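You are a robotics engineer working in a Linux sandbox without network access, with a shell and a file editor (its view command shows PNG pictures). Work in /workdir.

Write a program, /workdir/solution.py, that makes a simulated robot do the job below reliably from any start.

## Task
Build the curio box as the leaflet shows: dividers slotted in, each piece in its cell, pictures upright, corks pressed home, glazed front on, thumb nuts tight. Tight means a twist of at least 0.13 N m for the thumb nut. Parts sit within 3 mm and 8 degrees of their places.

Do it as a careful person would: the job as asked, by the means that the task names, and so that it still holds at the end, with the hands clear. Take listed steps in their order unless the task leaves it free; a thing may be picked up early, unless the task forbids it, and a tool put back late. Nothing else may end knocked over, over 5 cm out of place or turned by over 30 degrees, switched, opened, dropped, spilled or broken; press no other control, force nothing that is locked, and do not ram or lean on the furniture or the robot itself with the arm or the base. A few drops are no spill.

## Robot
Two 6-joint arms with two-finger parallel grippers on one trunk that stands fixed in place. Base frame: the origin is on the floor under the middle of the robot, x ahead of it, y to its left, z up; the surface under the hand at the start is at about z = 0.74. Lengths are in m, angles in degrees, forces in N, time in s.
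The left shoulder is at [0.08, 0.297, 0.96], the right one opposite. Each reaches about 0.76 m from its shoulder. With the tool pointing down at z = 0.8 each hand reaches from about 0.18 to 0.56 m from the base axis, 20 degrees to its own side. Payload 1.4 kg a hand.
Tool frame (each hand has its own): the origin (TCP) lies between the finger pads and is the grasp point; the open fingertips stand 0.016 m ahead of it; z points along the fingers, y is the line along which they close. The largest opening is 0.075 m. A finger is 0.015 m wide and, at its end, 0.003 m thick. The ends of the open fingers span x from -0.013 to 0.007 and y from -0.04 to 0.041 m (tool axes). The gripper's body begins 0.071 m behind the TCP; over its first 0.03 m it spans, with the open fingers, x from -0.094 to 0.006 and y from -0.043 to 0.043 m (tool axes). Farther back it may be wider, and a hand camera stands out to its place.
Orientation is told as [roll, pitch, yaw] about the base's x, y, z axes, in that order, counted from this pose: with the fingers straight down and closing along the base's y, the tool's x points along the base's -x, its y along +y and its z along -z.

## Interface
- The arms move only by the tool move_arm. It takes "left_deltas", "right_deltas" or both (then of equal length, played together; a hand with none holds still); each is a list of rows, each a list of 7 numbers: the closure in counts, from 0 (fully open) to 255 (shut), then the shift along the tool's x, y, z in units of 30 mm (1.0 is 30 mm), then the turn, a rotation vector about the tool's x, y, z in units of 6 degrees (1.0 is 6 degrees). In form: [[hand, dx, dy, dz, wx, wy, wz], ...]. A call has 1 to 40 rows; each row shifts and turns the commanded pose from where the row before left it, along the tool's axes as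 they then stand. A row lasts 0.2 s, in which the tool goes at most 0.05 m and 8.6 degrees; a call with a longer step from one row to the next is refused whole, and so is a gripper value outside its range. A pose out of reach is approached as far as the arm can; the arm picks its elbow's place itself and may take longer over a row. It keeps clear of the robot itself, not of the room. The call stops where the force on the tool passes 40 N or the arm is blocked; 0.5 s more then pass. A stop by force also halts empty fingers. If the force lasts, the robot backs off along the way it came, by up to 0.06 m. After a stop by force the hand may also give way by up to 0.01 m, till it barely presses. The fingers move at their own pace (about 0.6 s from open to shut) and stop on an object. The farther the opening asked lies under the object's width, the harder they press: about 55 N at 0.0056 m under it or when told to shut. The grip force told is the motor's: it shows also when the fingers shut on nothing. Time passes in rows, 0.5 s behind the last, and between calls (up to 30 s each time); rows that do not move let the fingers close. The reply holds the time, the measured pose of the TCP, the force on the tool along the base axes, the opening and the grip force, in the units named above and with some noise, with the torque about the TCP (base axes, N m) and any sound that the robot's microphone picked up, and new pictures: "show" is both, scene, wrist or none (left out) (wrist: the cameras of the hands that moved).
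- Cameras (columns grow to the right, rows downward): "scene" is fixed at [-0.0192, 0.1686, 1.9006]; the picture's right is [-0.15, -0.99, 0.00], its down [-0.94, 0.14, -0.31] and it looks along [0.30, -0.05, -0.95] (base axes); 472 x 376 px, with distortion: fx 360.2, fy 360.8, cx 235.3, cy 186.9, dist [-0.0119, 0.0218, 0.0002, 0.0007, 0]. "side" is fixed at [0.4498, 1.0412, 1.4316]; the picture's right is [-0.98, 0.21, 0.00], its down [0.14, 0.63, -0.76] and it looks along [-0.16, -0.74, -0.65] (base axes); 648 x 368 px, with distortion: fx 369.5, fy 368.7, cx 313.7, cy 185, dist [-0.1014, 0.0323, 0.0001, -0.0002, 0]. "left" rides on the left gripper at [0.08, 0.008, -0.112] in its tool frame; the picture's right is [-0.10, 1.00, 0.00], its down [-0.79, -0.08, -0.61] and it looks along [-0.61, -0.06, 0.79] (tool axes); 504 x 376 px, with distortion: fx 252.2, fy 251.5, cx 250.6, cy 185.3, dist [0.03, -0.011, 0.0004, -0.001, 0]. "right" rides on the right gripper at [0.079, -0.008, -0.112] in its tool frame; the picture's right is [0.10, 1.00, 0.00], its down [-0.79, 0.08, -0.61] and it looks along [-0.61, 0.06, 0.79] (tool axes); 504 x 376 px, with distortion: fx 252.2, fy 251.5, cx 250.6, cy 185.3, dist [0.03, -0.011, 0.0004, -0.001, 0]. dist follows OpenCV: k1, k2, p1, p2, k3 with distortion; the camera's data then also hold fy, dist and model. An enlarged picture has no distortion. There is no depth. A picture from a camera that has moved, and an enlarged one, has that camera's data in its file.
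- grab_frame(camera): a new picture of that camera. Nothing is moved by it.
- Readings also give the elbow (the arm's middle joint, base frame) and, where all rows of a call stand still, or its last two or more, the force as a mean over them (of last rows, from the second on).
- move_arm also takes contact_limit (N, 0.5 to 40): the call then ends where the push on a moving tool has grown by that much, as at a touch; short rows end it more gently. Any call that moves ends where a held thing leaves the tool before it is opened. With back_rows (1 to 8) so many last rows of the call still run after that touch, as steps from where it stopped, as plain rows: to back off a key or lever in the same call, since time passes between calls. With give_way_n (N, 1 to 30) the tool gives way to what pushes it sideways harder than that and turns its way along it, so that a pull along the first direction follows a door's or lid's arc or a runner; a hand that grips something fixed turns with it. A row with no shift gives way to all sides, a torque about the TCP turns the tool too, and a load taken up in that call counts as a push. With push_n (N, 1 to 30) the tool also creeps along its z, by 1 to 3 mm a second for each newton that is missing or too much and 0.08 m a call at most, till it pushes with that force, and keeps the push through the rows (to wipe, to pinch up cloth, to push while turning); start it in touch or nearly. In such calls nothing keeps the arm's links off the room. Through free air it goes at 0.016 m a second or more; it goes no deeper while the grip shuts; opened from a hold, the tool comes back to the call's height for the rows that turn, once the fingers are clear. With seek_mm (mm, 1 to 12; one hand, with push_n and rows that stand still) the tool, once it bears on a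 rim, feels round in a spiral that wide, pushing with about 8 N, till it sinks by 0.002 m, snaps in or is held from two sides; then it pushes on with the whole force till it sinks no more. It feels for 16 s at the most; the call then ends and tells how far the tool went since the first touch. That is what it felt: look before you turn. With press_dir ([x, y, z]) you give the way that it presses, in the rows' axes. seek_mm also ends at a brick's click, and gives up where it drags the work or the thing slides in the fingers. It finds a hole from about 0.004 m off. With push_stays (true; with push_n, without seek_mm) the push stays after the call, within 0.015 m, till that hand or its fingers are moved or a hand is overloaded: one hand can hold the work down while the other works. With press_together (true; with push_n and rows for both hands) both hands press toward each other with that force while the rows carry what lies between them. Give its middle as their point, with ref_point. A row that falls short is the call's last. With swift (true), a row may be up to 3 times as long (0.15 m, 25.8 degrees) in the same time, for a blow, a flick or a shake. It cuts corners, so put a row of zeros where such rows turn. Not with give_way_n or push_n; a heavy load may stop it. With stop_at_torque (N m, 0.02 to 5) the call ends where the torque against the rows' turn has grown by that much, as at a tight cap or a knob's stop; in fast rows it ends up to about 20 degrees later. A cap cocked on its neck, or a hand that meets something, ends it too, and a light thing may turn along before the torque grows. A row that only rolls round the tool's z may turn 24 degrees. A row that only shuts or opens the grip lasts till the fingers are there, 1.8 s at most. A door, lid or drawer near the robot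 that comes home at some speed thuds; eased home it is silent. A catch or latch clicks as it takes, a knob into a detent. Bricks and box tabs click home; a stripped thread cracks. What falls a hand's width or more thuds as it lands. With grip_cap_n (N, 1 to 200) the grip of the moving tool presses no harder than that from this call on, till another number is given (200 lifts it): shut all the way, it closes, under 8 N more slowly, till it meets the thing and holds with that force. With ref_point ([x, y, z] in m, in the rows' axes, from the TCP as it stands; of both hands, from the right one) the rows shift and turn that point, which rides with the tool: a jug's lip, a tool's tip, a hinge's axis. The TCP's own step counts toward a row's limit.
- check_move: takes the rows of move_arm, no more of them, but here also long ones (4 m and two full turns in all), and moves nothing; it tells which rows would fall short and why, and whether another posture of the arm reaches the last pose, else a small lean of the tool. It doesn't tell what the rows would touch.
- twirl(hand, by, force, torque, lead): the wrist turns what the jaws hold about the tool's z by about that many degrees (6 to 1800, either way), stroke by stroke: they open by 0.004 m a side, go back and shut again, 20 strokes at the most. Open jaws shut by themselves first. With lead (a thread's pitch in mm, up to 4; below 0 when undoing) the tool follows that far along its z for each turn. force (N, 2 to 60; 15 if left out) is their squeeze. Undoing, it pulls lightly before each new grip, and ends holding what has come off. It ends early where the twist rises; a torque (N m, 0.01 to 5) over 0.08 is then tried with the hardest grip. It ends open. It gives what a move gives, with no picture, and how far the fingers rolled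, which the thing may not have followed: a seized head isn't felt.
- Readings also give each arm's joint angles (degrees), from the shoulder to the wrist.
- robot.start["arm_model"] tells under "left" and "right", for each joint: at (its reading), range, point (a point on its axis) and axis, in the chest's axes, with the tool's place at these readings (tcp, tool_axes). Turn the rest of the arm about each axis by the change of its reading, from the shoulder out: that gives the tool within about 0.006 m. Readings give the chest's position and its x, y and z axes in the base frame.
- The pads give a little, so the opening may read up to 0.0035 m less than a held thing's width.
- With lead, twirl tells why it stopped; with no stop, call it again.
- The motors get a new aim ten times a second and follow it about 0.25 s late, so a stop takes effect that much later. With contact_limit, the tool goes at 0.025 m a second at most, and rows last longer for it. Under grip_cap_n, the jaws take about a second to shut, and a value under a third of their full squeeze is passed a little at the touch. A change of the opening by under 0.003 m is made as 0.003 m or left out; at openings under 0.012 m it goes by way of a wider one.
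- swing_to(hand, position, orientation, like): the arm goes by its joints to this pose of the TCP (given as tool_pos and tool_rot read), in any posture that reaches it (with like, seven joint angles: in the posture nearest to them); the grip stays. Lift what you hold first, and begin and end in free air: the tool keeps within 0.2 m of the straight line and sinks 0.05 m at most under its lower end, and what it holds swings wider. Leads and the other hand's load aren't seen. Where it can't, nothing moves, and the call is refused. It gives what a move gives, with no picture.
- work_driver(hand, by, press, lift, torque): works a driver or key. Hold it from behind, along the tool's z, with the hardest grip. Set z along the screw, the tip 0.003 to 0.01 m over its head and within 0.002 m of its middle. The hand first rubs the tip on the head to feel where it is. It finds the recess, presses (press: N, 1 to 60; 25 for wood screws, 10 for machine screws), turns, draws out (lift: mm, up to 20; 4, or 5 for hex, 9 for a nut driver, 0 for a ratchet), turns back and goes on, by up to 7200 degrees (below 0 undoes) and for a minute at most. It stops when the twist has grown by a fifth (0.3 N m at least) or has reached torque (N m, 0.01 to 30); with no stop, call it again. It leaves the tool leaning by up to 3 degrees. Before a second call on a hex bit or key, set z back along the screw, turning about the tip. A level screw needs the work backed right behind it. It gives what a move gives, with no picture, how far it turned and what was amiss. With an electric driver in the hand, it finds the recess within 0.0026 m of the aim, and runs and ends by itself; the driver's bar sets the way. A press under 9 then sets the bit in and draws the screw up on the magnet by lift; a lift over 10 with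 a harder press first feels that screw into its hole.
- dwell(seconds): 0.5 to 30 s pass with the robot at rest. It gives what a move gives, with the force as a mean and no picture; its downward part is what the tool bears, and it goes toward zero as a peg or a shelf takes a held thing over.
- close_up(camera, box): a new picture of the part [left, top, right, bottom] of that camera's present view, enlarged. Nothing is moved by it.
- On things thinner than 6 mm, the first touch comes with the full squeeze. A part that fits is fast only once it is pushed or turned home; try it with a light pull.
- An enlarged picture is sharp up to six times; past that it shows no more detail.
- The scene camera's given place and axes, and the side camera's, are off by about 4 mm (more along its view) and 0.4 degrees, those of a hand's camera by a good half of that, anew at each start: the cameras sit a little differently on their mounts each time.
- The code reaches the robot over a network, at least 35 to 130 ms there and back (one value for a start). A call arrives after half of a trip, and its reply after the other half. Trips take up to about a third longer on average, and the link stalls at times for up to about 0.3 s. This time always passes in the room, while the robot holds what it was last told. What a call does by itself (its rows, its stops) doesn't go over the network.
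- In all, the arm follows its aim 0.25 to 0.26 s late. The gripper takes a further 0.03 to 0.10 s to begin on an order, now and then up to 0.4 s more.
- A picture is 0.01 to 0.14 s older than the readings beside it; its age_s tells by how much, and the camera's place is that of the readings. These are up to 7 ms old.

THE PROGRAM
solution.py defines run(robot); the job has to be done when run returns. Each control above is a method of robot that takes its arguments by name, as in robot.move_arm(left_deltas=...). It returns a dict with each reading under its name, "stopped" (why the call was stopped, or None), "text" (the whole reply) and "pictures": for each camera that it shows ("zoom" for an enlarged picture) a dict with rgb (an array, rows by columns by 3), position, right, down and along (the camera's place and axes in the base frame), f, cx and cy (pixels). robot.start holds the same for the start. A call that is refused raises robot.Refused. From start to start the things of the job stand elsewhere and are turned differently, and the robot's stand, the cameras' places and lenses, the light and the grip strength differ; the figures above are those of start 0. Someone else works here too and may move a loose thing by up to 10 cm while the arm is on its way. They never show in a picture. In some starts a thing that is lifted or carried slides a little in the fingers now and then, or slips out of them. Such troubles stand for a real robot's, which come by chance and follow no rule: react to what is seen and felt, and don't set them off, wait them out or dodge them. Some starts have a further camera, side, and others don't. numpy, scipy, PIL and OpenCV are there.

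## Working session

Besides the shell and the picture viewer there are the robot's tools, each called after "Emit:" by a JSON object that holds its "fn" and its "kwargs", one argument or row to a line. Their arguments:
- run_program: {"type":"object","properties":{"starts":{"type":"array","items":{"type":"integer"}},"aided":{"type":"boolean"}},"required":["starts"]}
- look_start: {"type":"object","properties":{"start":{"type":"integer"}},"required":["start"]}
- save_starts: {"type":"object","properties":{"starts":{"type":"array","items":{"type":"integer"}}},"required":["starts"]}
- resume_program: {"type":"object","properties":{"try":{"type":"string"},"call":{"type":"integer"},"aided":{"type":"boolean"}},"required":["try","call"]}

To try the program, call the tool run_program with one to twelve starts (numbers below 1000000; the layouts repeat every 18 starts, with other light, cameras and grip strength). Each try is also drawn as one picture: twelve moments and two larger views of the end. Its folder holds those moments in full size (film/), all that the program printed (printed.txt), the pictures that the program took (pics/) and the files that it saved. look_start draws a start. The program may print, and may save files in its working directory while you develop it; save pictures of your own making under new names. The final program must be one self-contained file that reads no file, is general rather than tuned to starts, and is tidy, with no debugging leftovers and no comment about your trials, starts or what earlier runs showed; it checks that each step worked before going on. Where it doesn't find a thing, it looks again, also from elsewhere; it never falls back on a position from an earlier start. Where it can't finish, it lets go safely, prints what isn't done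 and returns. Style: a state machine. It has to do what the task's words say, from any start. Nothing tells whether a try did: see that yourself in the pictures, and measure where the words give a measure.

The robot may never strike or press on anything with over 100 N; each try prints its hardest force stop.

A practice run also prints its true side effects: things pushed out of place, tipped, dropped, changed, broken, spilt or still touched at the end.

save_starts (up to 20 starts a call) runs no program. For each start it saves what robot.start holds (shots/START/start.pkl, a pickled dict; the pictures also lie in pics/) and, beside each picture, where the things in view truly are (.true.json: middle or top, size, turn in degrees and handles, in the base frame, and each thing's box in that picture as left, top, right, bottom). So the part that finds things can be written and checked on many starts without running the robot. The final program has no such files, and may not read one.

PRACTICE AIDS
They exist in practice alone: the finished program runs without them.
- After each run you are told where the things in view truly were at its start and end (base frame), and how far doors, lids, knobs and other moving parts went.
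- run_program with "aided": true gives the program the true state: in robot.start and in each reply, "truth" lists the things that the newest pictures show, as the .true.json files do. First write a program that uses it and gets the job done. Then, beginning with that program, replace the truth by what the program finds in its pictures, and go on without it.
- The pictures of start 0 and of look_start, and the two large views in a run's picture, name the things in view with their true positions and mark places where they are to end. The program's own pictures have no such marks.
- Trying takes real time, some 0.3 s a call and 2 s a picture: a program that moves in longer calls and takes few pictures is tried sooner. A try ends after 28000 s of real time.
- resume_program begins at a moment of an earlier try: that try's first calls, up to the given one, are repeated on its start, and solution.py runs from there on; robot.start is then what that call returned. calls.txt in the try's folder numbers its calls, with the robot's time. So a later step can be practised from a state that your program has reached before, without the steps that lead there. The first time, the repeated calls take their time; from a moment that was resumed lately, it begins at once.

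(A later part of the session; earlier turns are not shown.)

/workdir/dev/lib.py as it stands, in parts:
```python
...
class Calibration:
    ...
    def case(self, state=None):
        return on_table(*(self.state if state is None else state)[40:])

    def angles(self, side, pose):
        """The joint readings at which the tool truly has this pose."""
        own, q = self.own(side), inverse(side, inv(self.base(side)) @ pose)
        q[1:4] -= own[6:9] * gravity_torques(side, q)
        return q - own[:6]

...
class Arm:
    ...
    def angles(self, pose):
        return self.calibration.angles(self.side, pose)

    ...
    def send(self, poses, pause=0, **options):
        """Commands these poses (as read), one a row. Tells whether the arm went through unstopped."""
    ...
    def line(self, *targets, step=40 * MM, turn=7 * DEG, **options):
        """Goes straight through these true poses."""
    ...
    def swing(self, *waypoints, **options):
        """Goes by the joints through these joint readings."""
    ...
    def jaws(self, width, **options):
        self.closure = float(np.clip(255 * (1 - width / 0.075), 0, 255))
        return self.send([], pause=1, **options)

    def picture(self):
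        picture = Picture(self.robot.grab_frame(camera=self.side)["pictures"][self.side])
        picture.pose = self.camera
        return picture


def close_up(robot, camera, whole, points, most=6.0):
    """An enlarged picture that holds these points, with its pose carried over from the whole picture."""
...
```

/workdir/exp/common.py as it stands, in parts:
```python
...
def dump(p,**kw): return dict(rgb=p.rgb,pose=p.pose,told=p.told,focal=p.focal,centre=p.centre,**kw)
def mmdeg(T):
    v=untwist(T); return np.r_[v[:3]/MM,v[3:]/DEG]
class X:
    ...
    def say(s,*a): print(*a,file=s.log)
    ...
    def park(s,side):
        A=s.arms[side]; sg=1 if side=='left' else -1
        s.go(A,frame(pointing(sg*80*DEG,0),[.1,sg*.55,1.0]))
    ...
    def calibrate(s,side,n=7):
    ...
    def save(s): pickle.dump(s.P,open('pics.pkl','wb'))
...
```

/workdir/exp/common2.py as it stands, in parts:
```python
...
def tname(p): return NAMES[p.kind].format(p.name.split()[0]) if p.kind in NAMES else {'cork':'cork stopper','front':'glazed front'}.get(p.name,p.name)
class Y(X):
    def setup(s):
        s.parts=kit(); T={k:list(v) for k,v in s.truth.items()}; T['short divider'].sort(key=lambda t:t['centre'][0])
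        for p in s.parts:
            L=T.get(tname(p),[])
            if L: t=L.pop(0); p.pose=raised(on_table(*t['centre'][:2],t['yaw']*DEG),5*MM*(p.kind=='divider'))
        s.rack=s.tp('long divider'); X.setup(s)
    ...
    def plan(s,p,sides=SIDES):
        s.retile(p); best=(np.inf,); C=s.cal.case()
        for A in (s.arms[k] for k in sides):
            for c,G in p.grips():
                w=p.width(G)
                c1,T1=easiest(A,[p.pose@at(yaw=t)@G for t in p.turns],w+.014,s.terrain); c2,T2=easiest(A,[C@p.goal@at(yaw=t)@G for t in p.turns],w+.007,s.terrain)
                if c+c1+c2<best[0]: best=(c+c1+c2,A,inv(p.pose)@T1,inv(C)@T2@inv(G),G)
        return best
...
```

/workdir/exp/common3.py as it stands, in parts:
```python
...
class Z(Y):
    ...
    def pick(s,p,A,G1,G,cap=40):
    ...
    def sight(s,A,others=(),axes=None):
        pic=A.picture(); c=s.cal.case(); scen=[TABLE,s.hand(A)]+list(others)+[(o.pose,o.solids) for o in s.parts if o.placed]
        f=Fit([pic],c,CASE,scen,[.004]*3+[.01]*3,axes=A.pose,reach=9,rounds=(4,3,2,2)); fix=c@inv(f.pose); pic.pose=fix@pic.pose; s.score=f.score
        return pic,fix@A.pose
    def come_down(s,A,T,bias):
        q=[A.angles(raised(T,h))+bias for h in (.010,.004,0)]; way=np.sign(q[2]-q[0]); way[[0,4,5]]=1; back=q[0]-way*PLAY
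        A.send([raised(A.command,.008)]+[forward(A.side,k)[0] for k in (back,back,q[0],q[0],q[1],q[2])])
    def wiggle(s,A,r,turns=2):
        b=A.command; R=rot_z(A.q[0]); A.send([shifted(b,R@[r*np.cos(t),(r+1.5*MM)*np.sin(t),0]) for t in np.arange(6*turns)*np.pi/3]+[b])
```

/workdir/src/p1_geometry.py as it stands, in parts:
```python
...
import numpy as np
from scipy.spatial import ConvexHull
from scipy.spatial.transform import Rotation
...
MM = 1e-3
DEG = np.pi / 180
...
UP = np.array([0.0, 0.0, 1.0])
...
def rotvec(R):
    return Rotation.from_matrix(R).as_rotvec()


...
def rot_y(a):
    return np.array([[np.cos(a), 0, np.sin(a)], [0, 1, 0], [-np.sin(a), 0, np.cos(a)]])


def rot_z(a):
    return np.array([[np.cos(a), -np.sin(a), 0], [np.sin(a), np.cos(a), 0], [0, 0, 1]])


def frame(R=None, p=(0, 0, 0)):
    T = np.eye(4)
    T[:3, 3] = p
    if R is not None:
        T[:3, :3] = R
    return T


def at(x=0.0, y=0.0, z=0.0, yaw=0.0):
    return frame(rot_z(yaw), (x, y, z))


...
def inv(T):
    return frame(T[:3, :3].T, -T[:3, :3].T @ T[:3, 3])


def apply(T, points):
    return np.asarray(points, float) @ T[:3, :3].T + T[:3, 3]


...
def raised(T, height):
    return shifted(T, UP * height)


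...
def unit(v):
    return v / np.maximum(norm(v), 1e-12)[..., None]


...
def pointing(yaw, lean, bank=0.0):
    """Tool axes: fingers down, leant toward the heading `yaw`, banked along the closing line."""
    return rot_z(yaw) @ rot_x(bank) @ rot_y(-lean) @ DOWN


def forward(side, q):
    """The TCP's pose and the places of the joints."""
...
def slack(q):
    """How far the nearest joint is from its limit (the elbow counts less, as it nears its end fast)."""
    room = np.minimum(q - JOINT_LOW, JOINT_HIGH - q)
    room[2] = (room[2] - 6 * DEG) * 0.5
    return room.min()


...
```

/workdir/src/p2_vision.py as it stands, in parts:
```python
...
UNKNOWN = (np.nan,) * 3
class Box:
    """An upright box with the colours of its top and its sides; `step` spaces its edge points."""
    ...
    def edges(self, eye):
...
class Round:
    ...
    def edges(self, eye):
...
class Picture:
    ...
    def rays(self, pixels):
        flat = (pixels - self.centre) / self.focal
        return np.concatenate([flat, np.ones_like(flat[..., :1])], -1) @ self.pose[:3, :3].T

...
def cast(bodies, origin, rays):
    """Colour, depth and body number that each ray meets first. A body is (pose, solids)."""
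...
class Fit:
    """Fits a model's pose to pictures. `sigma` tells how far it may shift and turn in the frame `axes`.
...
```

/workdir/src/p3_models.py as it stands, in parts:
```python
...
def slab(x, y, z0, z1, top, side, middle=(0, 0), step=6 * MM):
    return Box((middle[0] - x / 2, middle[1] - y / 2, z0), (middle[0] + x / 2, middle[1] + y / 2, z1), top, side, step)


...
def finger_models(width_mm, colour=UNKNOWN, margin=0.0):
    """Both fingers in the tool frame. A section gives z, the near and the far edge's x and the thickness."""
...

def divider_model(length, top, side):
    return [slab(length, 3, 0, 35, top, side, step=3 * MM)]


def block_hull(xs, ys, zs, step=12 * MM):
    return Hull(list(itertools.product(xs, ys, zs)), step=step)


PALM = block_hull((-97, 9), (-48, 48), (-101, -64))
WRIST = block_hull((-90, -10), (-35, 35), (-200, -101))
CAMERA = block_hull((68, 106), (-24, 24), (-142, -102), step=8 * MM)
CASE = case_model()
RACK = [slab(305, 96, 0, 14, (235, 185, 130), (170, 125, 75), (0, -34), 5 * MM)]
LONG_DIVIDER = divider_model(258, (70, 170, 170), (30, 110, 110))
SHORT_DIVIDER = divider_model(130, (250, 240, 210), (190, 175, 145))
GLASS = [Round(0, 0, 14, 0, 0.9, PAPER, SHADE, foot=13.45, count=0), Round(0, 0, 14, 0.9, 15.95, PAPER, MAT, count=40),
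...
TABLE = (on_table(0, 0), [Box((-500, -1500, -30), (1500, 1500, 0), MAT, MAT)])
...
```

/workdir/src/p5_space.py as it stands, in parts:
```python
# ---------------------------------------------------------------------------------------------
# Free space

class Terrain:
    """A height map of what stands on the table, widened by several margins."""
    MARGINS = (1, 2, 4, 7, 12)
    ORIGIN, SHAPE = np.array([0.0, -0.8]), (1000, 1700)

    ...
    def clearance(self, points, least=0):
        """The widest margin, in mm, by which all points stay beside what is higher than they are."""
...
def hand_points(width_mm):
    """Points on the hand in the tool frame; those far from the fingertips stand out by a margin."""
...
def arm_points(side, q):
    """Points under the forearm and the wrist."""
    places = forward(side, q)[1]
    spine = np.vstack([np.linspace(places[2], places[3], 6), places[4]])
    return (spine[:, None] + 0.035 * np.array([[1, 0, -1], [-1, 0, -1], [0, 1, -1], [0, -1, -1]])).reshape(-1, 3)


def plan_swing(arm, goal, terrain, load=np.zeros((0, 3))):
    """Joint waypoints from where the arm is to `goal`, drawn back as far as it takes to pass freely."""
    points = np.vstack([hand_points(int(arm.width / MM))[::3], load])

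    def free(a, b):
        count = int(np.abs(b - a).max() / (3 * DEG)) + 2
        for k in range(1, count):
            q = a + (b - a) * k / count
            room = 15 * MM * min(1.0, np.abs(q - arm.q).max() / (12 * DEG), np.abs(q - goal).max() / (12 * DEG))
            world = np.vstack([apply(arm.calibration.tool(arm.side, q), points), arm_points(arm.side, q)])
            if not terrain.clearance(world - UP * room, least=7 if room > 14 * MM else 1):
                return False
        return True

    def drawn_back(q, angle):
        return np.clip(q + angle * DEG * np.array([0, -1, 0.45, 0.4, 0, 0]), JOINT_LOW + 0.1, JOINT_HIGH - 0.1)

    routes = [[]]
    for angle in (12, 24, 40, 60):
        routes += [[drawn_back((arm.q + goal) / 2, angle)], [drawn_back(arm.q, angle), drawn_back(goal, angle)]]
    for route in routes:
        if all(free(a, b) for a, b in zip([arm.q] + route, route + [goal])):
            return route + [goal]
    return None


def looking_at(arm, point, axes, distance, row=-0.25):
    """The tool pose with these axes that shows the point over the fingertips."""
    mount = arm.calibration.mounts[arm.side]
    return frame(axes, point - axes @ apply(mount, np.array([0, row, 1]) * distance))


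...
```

Emit:
{"fn": "run_program", "kwargs": {
  "starts": [11],
  "aided": true
}}

```text
start 11: the program ran to its end; ended at 388 s after 370 calls; force stops 0; side effects: none; picture: runs/019_start11/film.png
truly, at the start (base frame, m): black curio case middle [0.384, 0.129, 0.769], turned -91.0 degrees; long divider middle [0.561, -0.233, 0.762], turned -89.0 degrees; short divider middle [0.526, -0.154, 0.762], turned -89.0 degrees; short divider middle [0.528, -0.314, 0.762], turned -89.0 degrees; short divider middle [0.493, -0.234, 0.762], turned -89.0 degrees; red pigment jar middle [0.263, 0.266, 0.751], turned -52.0 degrees; blue pigment jar middle [0.397, -0.352, 0.751], turned 60.0 degrees; green pigment jar middle [0.384, -0.082, 0.751], turned -3.0 degrees; red cotton reel middle [0.301, -0.177, 0.755], turned -61.0 degrees; black cotton reel middle [0.423, -0.294, 0.755], turned 72.0 degrees; fish picture block middle [0.435, -0.056, 0.753], turned -177.0 degrees; bee picture block middle [0.328, -0.247, 0.753], turned 150.0 degrees; watch picture block middle [0.266, 0.019, 0.753], turned -80.0 degrees; glazed front middle [0.318, 0.461, 0.753], turned -84.0 degrees; cork stopper middle [0.249, 0.17, 0.748], turned 129.0 degrees; cork stopper middle [0.383, -0.163, 0.748], turned -6.0 degrees
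truly, at the end (base frame, m): black curio case middle [0.384, 0.129, 0.769], turned -91.0 degrees; long divider middle [0.561, -0.233, 0.762], turned -89.0 degrees; short divider middle [0.526, -0.154, 0.762], turned -89.0 degrees; short divider middle [0.528, -0.314, 0.762], turned -89.0 degrees; short divider middle [0.493, -0.234, 0.762], turned -89.0 degrees; red pigment jar middle [0.263, 0.266, 0.751], turned -52.0 degrees; blue pigment jar middle [0.397, -0.352, 0.751], turned 60.0 degrees; green pigment jar middle [0.414, 0.033, 0.758], turned 46.0 degrees; red cotton reel middle [0.416, 0.097, 0.761], turned -106.0 degrees; black cotton reel middle [0.423, -0.294, 0.755], turned 72.0 degrees; fish picture block middle [0.351, 0.098, 0.759], turned 90.0 degrees; bee picture block middle [0.328, -0.247, 0.753], turned 150.0 degrees; watch picture block middle [0.266, 0.019, 0.753], turned -80.0 degrees; glazed front middle [0.318, 0.461, 0.753], turned -84.0 degrees; cork stopper middle [0.249, 0.17, 0.748], turned 129.0 degrees; cork stopper middle [0.415, 0.033, 0.773], turned 15.0 degrees
```

```bash
cd /workdir; cat runs/019_start11/log.txt
```

```text
right off [-0.1  0.1  0.5  1.1 -0.8 -2.6] sag [ 2.1  3.2 61.6] base [ 7.8 -0.6  1. ] [-0.7 -0.8] mount [ 0.9 -0.4 -0.2] [-0.   0.1 -0.1]
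green jar q [ 42.3  50.5  79.3  34.  -14.6 -42.1]
green jar hover 0.63 57 [-0.6 -1.3  0.1  0.  -0.   0. ]
hover 0.89 186 [ 0.3  0.2  0.5  0.1  0.  -0. ] y -3.05
shut [ 0.2 -0.8  0.4] c [-0.3 -1.5 -2.9] F [0.2 0.8 1. ] w 25.8 35.0 
shut 0.95 155 [ 0.6  0.4 -0.7  0.3  0.1 -0.1] y 0.37
held 0.97 155 [ 0.  -0.   0.   0.   0.1 -0. ] y 0.36
held2 0.94 154 [-0.  -0.2 -0.2  0.  -0.  -0. ] y 0.16
0 [ 1.  -2.6  2.1] [1.9 0.3 2.7] [0.5 0.4 0.9] [0.8 0.4 1.1] [ 0.7  0.1 -0.5] [-0.1 -0.2  0.3] | down [ 0.   0.7 -0.1 -0.  -0.1 -0.1] 1.2 [ 0.1  0.8 -0.1] 0.74
1 [-0.6  0.5 -1.2] [-0.1 -0.4 -0. ] | down [-0.4  0.3  0.  -0.1  0.2  0.1] -0.4 [ 0.3  1.3 -0.1] 0.74
2 [ 0.4 -0.2  0.7] | down [-0.   0.6  0.3  0.   0.1  0.1] 1.2 [ 0.7  1.1 -0.2] 0.73
3 [0.2 0.1 0.3] | down [ 0.3  0.4 -0.2 -0.   0.2  0.1] 2.0 [ 0.8  0.6 -0.2] 0.74
4 [0.5 1.6 0.2] [1.  0.3 0.7] [-0.3  0.5 -0. ] [-0.7  0.4 -1.4] [ 0.1 -0.5  0.8] | down [-0.1  0.2  0.6  0.  -0.  -0.1] 0.5 [-0.2  0.5 -0.2] 0.74
final [-0.   0.6 -0.2 -0.1 -0.1 -0.2] [-1.1 -1.7  3.6]
held3 0.88 86 [ 0.1 -0.  -0.1  0.1 -0.1 -0. ] y 0.31
[([0.414, 0.033, 0.758], 0, [0.746, 0.769])]
cork q [43.9 46.2 83.7 27.9 -0.2  2.9]
cork hover 0.75 65 [-0.3 -2.2 -0.3 -0.   0.  -0. ]
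hover 0.94 80 [-0.1  0.5  0.3  0.  -0.  -0. ] y -4.4
shut [ 0.7 -1.7 -0.8] c [-0.4 -1.2 -1.6] F [-0.2  0.   1.1] w 21.7 35.8 
shut 0.74 54 [-0.2  0.3 -0.4  0.  -0.  -0. ] y 0.31
held 0.65 52 [ 0.   0.3 -0.1  0.1 -0.  -0. ] y 0.56
held2 0.59 51 [-0.1 -0.  -0.3  0.1 -0.  -0. ] y 0.53
0 [ 3.1 -1.1  4.7] [ 1.  -0.3  0.2] [0.4 0.3 0.4] [-0.1  0.7 -0.3] [-0.   0.2 -1. ] | down [ 0.2  0.4  1.  -0.  -0.2 -0.1] 1.1 [0.9 0.7 1.1] 0.75
1 [ 0.3 -0.   0.6] | down [ 0.1  0.2  1.3  0.1  0.  -0.2] 1.7 [0.8 0.9 1.1] 0.77
2 [-0.1 -1.   0.4] [ 0.5  0.5 -0.1] [-0.9  0.5 -1. ] [ 0.2 -0.   1.4] | down [-0.2  0.6  1.3  0.  -0.2 -0.1] 0.2 [0.8 0.9 1. ] 0.77
3 [-2.  -0.4 -2.1] [ 0.4 -0.1  1.3] | down [ 0.1  0.4  1.7 -0.1  0.   0.1] 0.7 [0.6 0.9 1.1] 0.75
4 [ 1.  -0.2  0.4] [ 0.2  0.1 -0.4] | down [ 0.3  0.2  1.5  0.1 -0.1 -0. ] 1.9 [1.  0.9 1.1] 0.76
final [ 1.6  0.9  1.  -0.1 -0.6  0. ] [-1.1 -2.   0. ]
press [ 1.9  0.9  0.8 -0.1 -0.7  0. ] [-0.4 -0.5  6.3] None 
press [ 2.1  0.9  0.8 -0.2 -0.7  0. ] [-0.6 -1.9  8.3] None 
press [ 2.1  0.8  0.7 -0.2 -0.7  0. ] [-1.4 -2.3 11. ] None 
press [ 2.2  0.8  0.6 -0.2 -0.8  0. ] [-2.6 -4.  11.8] None 
press [ 2.2  0.7  0.5 -0.2 -0.8  0. ] [-3.8 -2.9 14.2] None 
press [ 2.5  0.7  0.2 -0.2 -0.9 -0. ] [-4.9 -4.9 16.2] None 
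press [ 5.   0.6 -3.8 -0.2 -1.2 -0. ] [-2.9 -4.4 18. ] None 
press [ 5.1  0.5 -4.9 -0.2 -1.2 -0. ] [-5.6 -6.1 19.9] None 
held3 0.50 52 [-1.8 -0.2 -1.1  0.  -0.3 -0. ] y 0.41
[([0.249, 0.17, 0.748], 0, [0.74, 0.756]), ([0.415, 0.033, 0.773], 0, [0.765, 0.781])]
fish block q [56.5 53.2 72.9 40.6 16.6 58.7]
fish block hover 0.43 112 [ 0.   0.8  0.  -0.   0.  -0.6]
hover 0.96 111 [ 1.5  0.1 -0.8 -0.  -0.  -0.9] y 1.21
shut [-1.9 -1.1 -2.7] c [ 2.2 -1.6 -1.1] F [-4.8 -3.4  0.5] w 29.3 34.1 
shut 0.96 77 [ 0.4  0.1 -0.7 -0.4  0.1 -0.2] y 0.11
held 0.99 79 [ 0.5  0.2  1.5  0.  -0.4 -0. ] y 0.3
held2 0.92 79 [ 0.  -0.  -0.  -0.  -0.1 -0.1] y 0.27
0 [ 0.1 -0.2  2.6] [ 2.2 -0.1  0.4] [ 1.  -0.5  1.4] [ 0.7 -0.1 -0.2] [0.9 0.7 1.5] [ 0.1  0.4 -0.2] | down [-0.2  0.7  0.3  0.  -0.1  0.3] 1.7 [-0.   0.8  0.5] 0.88
1 [-1.   0.6  0.1] [ 0.6 -0.   0.3] [-0.1  0.3 -0.4] | down [-0.5  0.4  0.4  0.  -0.3 -0.2] 1.0 [-0.4  0.6  0.4] 0.89
2 [-0.5  0.1  0.3] [-0.4  0.2  0.7] | down [-0.1  0.3  0.8 -0.1  0.1 -0. ] 1.0 [0.1 0.6 0.5] 0.88
3 [-0.6  0.3 -1. ] [0.2 0.6 0.5] [0.4 0.5 0.3] [-0.1  0.1 -0.7] | down [-0.4  0.2  0.3  0.1  0.1 -0.2] 0.6 [0.2 1.1 0.4] 0.88
4 [-0.4  0.3  0.2] | down [-0.2  0.5  0.3 -0.1 -0.1  0. ] 1.7 [0.2 0.7 0.4] 0.89
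final [ 0.4  0.8  0.4 -0.3 -0.4  0.3] [-4.1 -5.5  1.9]
held3 0.84 19 [ 0.  0. -0.  0.  0. -0.] y 0.3
[([0.351, 0.098, 0.759], 0, [0.746, 0.772])]
red reel q [50.1 60.4 59.6 41.4 11.4 37.3]
red reel hover 0.70 74 [-1.2 -0.4 -0.2 -0.   0.  -0. ]
hover 0.95 145 [ 0.3  0.2 -1.1  0.   0.  -0. ] y -3.43
shut [-1.1  0.1 -0.6] c [ 3.4 -2.2 -0.3] F [ 1.4 -0.2  0.8] w 24.1 34.7 
shut 0.95 114 [-0.1  0.  -0.  -0.4  0.2  0.1] y 0.04
held 1.00 117 [-0.2  0.3  0.1 -0.   0.   0. ] y 0.33
held2 1.00 117 [ 0.2  0.1 -0.3 -0.   0.   0. ] y 0.42
0 [0.1 1.4 4.1] [ 0.2 -0.5  0.2] [ 0.3 -0.4  0.4] [ 0.6 -0.4  0.6] [-0.3 -0.5 -1.4] [ 0.6 -0.1  0.2] | down [ 0.3  0.2 17.2  0.1  0.   0.1] 0.1 [-0.7  0.4 13. ] 0.91
1 [-0.6  0.4 -1.4] [-0.7  0.4 -1.4] [ 0.8 -0.6  1.9] [ 1.4 -0.3  1.7] [-0.4  0.  -0.2] | down [-0.6  0.4 16.3  0.1  0.2  0. ] 0.9 [-0.7  0.3 11.7] 0.92
2 [-0.6 -0.7 -0.3] [ 0.7 -0.7  1.2] [-0.4  0.7 -1.4] [-0.7  0.1 -0.6] [1.1 0.5 2. ] [ 0.3 -0.2  1. ] | down [-0.4 -0.2 16.2  0.1  0.3 -0. ] 1.2 [-0.7  0.3 11.2] 0.92
3 [-0.3 -0.4  0. ] [-1.4 -0.2 -2.1] [ 1.2 -0.3  2.1] [-0.2  0.3  0.1] | down [ 0.2  0.6 17.1 -0.2  0.2  0. ] -0.1 [-0.4  0.4 13.2] 0.92
4 [-0.8 -0.4 -0.1] [-0.6  0.7 -1.6] [0.4 0.3 0.5] | down [ 0.7  0.5 18.8 -0.1 -0.1  0.3] 0.9 [-0.4  0.4 12. ] 0.93
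final [ 0.6  0.4  0.4 -0.2 -0.3  0.3] [2.1 3.8 2. ]
held3 0.98 100 [ 0.3  0.  -0.2  0.   0.  -0. ] y 0.33
[([0.416, 0.097, 0.761], 0, [0.746, 0.776])]
```

```bash
cd /workdir; python3 - <<'E'
s=open('src/p3_models.py').read()
a=s.index('def divider_model'); b=s.index('def block_hull')
s=s[:a]+'''def divider_model(length, slots, half, top, side):
    """A board with slots at these x through its lower (0) or upper (1) half."""
    ends = [-length / 2, *(x + d for x in slots for d in (-1.75, 1.75)), length / 2]
    return ([Box((a, -1.5, 0), (b, 1.5, 35), top, side, 3 * MM) for a, b in zip(ends[::2], ends[1::2])]
            + [slab(3.5, 3, 17.5 * (1 - half), 17.5 * (2 - half), top, side, (x, 0), 20 * MM) for x in slots])


'''+s[b:]
s=s.replace("divider_model(258, (70","divider_model(258, (-64, 0, 64), 1, (70").replace("divider_model(130, (250","divider_model(130, (0,), 0, (250")
open('src/p3_models.py','w').write(s)
s=open('src/p5_space.py').read()
s=s.replace('''def plan_swing(arm, goal, terrain, load=np.zeros((0, 3))):''','''def body_points(arm, q, load=NO_LOAD):
    """Points on the hand, its load and the arm at these joint readings."""
    hand = np.vstack([hand_points(int(arm.width / MM))[::3], load])
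    return np.vstack([apply(arm.calibration.tool(arm.side, q), hand), arm_points(arm.side, q)])


def plan_swing(arm, goal, terrain, load=NO_LOAD, other=None):''').replace('''    points = np.vstack([hand_points(int(arm.width / MM))[::3], load])

''','''    others = cKDTree(body_points(other, other.q)) if other else None

''').replace('''            world = np.vstack([apply(arm.calibration.tool(arm.side, q), points), arm_points(arm.side, q)])
''','''            world = body_points(arm, q, load)
            if others and others.query(world[::4], distance_upper_bound=0.04)[0].min() < 0.04:
                return False
''').replace('''# Free space

''','''# Free space

NO_LOAD = np.zeros((0, 3))


''')
open('src/p5_space.py','w').write(s)
s=open('src/p1_geometry.py').read().replace("import ConvexHull","import ConvexHull, cKDTree"); open('src/p1_geometry.py','w').write(s)
E
cat >> exp/common3.py <<'E'
    def other(s,A): return s.arms['left' if A.side=='right' else 'right']
    def go(s,A,T,load=NO_LOAD):
        way=plan_swing(A,A.angles(T),s.terrain,load,s.other(A)); assert way is not None,'no way'
        return A.swing(*way)
    def watch(s,A,p,W,H):
        B=s.other(A); pts=apply(W,p.points); edge=np.vstack([o.edges(np.array([0,0,1.]))[0] for o in p.bulk]); load=apply(inv(H),edge[::6])
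        tree=cKDTree(np.vstack([body_points(A,A.angles(raised(W,h)@H),load) for h in (0,.04,.09)])); Wp=raised(W,p.entry-p.goal[2,3]); marks=apply(Wp,edge[::len(edge)//60])
        holder=(Wp@H,finger_models(3)+[PALM,WRIST,CAMERA]); best=(-1,); mid=marks.mean(0); sg=1 if B.side=='left' else -1
        for yaw,lean,d in itertools.product(np.arange(0,131,10)*-sg,(0,12,24),(.25,.29,.33)):
            T=looking_at(B,mid,pointing(yaw*DEG,lean*DEG),d,-.36); q=B.angles(T)
            if slack(q)<6*DEG: continue
            body=body_points(B,q)
            if not s.terrain.clearance(body-UP*.02,12) or tree.query(body[::3])[0].min()<.055: continue
            cam=T@s.cal.mounts[B.side]; L=apply(inv(cam),marks); rays=marks-cam[:3,3]
            seen=np.mean((abs(L[:,0]/L[:,2])<.93)&(abs(L[:,1]/L[:,2])<.7)&(cast([holder,(T,finger_models(75)+[PALM])],cam[:3,3],rays)[1]>1))
            side=abs(unit(rays.mean(0))@W[:3,1]) if p.kind=='divider' else 1
            v=seen**2*min(side,.5)/d**.5
            if v>best[0]: best=(v,T,yaw,lean,d,seen,side)
        s.say('watch',best[2:]); s.go(B,best[1]); return s.sight(B)[0].pose
    def both(s,A,p,held,cam,tag=None,wide=False,axes=None):
        B=s.other(A); pic,tool=s.sight(A,[(A.pose@held,p.bulk)]); side=B.picture(); side.pose=cam; P=tool@held
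        z=close_up(s.robot,B.side,side,apply(P,(p.points-p.points.mean(0))*[1.1,1.1,1.3]+p.points.mean(0)))
        scen=[TABLE,(s.cal.case(),CASE),(tool,finger_models(round(A.width/MM),UNKNOWN,1.5)+[PALM,CAMERA]),(cam@inv(B.camera)@B.pose,s.hand(B)[1])]+[(o.pose,o.solids) for o in s.parts if o.placed]
        f=Fit([z,pic],P,p.solids,scen,[.004,.001,.004,.01,.05,.005],axes=tool,reach=14 if wide else 0,rounds=(7,5,3,2,2),blind=False,variants=[tool@frame(rot_y(a*DEG))@held for a in (-6,-4,-2,2,4,6)])
        if tag:
            s.P[p.name+'_'+tag]=dump(z,tool=tool,fit=f.pose,w=A.width); s.P[p.name+'_'+tag+'b']=dump(pic,tool=tool,fit=f.pose,w=A.width)
        s.fit=f; return tool,inv(tool)@f.pose
E
cat > exp/e11.py <<'E'
def run(robot):
    x=Z(robot); x.setup()
    try:
        x.park('left'); x.park('right'); x.calibrate('right'); x.park('right'); x.calibrate('left'); x.park('left')
        for i,p in enumerate(x.parts[:4]):
            _,A,G1,goal,G=x.plan(p,['right']); x.say(p.name,'q',A.angles(x.cal.case()@goal@G)/DEG,'G',G[:3,3]/MM,np.arccos(-G[2,2])/DEG)
            held=x.pick(p,A,G1,G,cap=200); depth=p.entry-goal[2,3]; c=x.cal.case(); W=c@goal; L=p.points[:,0].max()
            cam=x.watch(A,p,W,inv(held)); x.go(A,raised(W,.065)@inv(held),apply(held,p.points))
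            end=np.sign(G[0,3]) if abs(G[0,3])>.012 else np.sign(G[0,0]); h0=held
            def where(tag=None,wide=False):
                nonlocal held
                tool,held=x.both(A,p,held,cam,tag,wide); P=inv(W)@tool@held; e=(apply(P,[[end*L,0,0],[-end*L,0,0]])-[[end*L,0,depth],[-end*L,0,depth]])/MM
                return tool,e,f'{e[0]*[end,1,1]} {e[1,1:]} bank {rotvec(P[:3,:3])[0]/DEG:.1f} h {mmdeg(held@inv(h0))[[0,1,2,4,5]]} {x.fit.score:.2f} F {A.force}'
            x.say('hover',where(f'{i}a',True)[2]); h0=held
            def pose(back,side,z,rise,swing=0): return W@at(end*L-end*back,side,depth+z)@frame(rot_z(-end*swing/2/L)@rot_y(end*rise/2/L))@at(-end*L)
            bias=np.zeros(6); A.line(pose(.001,0,.012,.007)@inv(held))
            for j in range(8):
                T=pose(.001,0,.003,.007)@inv(held); x.come_down(A,T,bias); tool,e,t=where(); x.say(' up',t)
                bias+=(A.angles(T)-A.angles(tool))*(1 if j==0 else .5)
                if abs(e[0,1])<.3 and abs(e[1,1])<.8 and abs(e[0,0]*end+1)<.8 and abs(e[0,2]-3)<2: break
            def cmd(*a): return forward(A.side,A.angles(pose(*a)@inv(held))+bias)[0]
            A.send([cmd(.001,0,z,.007) for z in (0,-.002,-.004)]); _,e,t=where(f'{i}b'); x.say(' down',t)
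            for amp in (.003,.0045,.006):
                if e[0,2]<-1.5: break
                A.send([cmd(.001,v,-.004,.007) for v in (amp,amp,-amp,-amp,amp,amp,-amp,-amp,0)]); _,e,t=where(); x.say(' sweep',t)
            A.send([cmd(b,0,-.005,r) for b,r in ((-.002,.007),(-.003,.005),(-.003,.002),(-.003,0),(-.003,-.002))]); _,e,t=where(); x.say(' level',t)
            for amp in (.004,.007,.010,.013):
                if e[1,2]<-1.5: break
                A.send([cmd(-.003,0,-.005,-.002,v) for v in (amp,amp,-amp,-amp,amp,amp,-amp,-amp,0)]); _,e,t=where(); x.say(' swing',t)
            for k in range(8):
                z=max(e[:,2].mean()*MM-.012,-depth-.005); A.send([cmd(0,0,v,0) for v in np.linspace(e[:,2].mean()*MM,z,4)[1:]]); last=e[:,2].mean(); _,e,t=where(); x.say(' push',t)
                if e[:,2].max()<-depth/MM+1: break
                if e[:,2].mean()>last-3: x.wiggle(A,.002); _,e,t=where(); x.say(' wig',t)
            A.jaws(.016); A.line(raised(A.pose,.06)); p.pose=W; p.placed=True
            r=robot.grab_frame(camera='left'); x.say([(t['centre'],t['tilt'],t['foot_top_z']) for t in r['truth'] if t['name'] in(tname(p),)])
    finally: x.save()
E
dev/build.sh exp/common.py exp/common2.py exp/common3.py exp/e11.py
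```

```text
(no output)
```

Emit:
{"fn": "run_program", "kwargs": {
  "starts": [11],
  "aided": true
}}

```text
start 11: the program crashed; ended at 78 s after 43 calls; force stops 0; side effects: curio long is still touched; picture: runs/020_start11/film.png
truly, at the start (base frame, m): black curio case middle [0.384, 0.129, 0.769], turned -91.0 degrees; long divider middle [0.561, -0.233, 0.762], turned -89.0 degrees; short divider middle [0.526, -0.154, 0.762], turned -89.0 degrees; short divider middle [0.528, -0.314, 0.762], turned -89.0 degrees; short divider middle [0.493, -0.234, 0.762], turned -89.0 degrees; red pigment jar middle [0.263, 0.266, 0.751], turned -52.0 degrees; blue pigment jar middle [0.397, -0.352, 0.751], turned 60.0 degrees; green pigment jar middle [0.384, -0.082, 0.751], turned -3.0 degrees; red cotton reel middle [0.301, -0.177, 0.755], turned -61.0 degrees; black cotton reel middle [0.423, -0.294, 0.755], turned 72.0 degrees; fish picture block middle [0.435, -0.056, 0.753], turned -177.0 degrees; bee picture block middle [0.328, -0.247, 0.753], turned 150.0 degrees; watch picture block middle [0.266, 0.019, 0.753], turned -80.0 degrees; glazed front middle [0.318, 0.461, 0.753], turned -84.0 degrees; cork stopper middle [0.249, 0.17, 0.748], turned 129.0 degrees; cork stopper middle [0.383, -0.163, 0.748], turned -6.0 degrees
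truly, at the end (base frame, m): black curio case middle [0.384, 0.129, 0.769], turned -91.0 degrees; long divider middle [0.561, -0.233, 0.813], turned -89.0 degrees; short divider middle [0.526, -0.154, 0.762], turned -89.0 degrees; short divider middle [0.528, -0.314, 0.762], turned -89.0 degrees; short divider middle [0.493, -0.234, 0.762], turned -89.0 degrees; red pigment jar middle [0.263, 0.266, 0.751], turned -52.0 degrees; blue pigment jar middle [0.397, -0.352, 0.751], turned 60.0 degrees; green pigment jar middle [0.384, -0.082, 0.751], turned -3.0 degrees; red cotton reel middle [0.301, -0.177, 0.755], turned -61.0 degrees; black cotton reel middle [0.423, -0.294, 0.755], turned 72.0 degrees; fish picture block middle [0.435, -0.056, 0.753], turned -177.0 degrees; bee picture block middle [0.328, -0.247, 0.753], turned 150.0 degrees; watch picture block middle [0.266, 0.019, 0.753], turned -80.0 degrees; glazed front middle [0.318, 0.461, 0.753], turned -84.0 degrees; cork stopper middle [0.249, 0.17, 0.748], turned 129.0 degrees; cork stopper middle [0.383, -0.163, 0.748], turned -6.0 degrees
Traceback (most recent call last):
  File "solution.py", line 1121, in run
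    cam=x.watch(A,p,W,inv(held)); x.go(A,raised(W,.065)@inv(held),apply(held,p.points))
  File "solution.py", line 1105, in watch
    s.say('watch',best[2:]); s.go(B,best[1]); return s.sight(B)[0].pose
                                    ~~~~^^^
IndexError: tuple index out of range
```

```bash
cd /workdir; cat runs/020_start11/log.txt
```

```text
right off [ 0.  -0.   0.3  1.1 -1.  -2.7] sag [ 2.3  1.7 54.5] base [ 7.5 -1.5  1.8] [-1.1 -0.6] mount [ 1.1 -0.4 -0.5] [-0.1 -0.1 -0.1]
left off [-0.2  0.   0.5  0.8 -0.6  0.8] sag [ 2.1  4.8 46.9] base [ 6.8 -1.5  1.7] [ 0.1 -0.3] mount [1.8 1.6 1.4] [-0.   0.1  0.1]
long divider q [ 50.3  52.8  73.4  26.9 -18.3 -31.5] G [-5.5  0.  38.9] 29.99999999999999
long divider hover 0.84 68 [ 0.1 -3.1  0.   0.   0.  -0.2]
shut [-0.4 -1.2 -0.8] c [-0.1 -1.2 -3. ] F [-2.7 -0.3  0.1] w 2.1 59.9 
watch ()
```

```bash
cd /workdir; ls; ls src exp dev runs; wc -l src/*.py exp/*.py
```

```text
__pycache__
dev
exp
mont.py
pics
runs
shots
solution.py
src
start0
v
dev:
__pycache__
ak.py
base.py
build.sh
case18.pkl
casem.py
kin.py
kin_obs.pkl
lib.py
obs11.pkl
plot.py
sheet.py
t1.py
t10.py
t11.py
t12.py
t13.py
t14.py
t15.py
t16.py
t17.py
t18.py
t19.py
t2.py
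t20.py
t21.py
t22.py
t23.py
t24.py
t25.py
t26.py
t27.py
t3.py
t4.py
t5.py
t6.py
t7.py
t8.py
t9.py
tools.py
vis.py

exp:
common.py
common2.py
common3.py
e1.py
e10.py
e11.py
e2.py
e3.py
e4.py
e5.py
e6.py
e7.py
e8.py
e9.py

runs:
002_start9
003_start11
004_start11
005_start10
005_start4
005_start9
006_start9
007_start5
008_start5
009_start11
009_start13
010_start11
011_start10
012_start4
013_start4
014_start11
015_start11
016_start11
017_start11
018_start11
019_start11
020_start11

src:
p1_geometry.py
p2_vision.py
p3_models.py
p4_arm.py
p5_space.py
p6_parts.py
  174 src/p1_geometry.py
  309 src/p2_vision.py
   99 src/p3_models.py
  170 src/p4_arm.py
   95 src/p5_space.py
   73 src/p6_parts.py
   81 exp/common.py
   50 exp/common2.py
   62 exp/common3.py
   11 exp/e1.py
   31 exp/e10.py
   36 exp/e11.py
   24 exp/e2.py
   19 exp/e3.py
   25 exp/e4.py
   26 exp/e5.py
   37 exp/e6.py
   21 exp/e7.py
   36 exp/e8.py
   29 exp/e9.py
 1408 total
```

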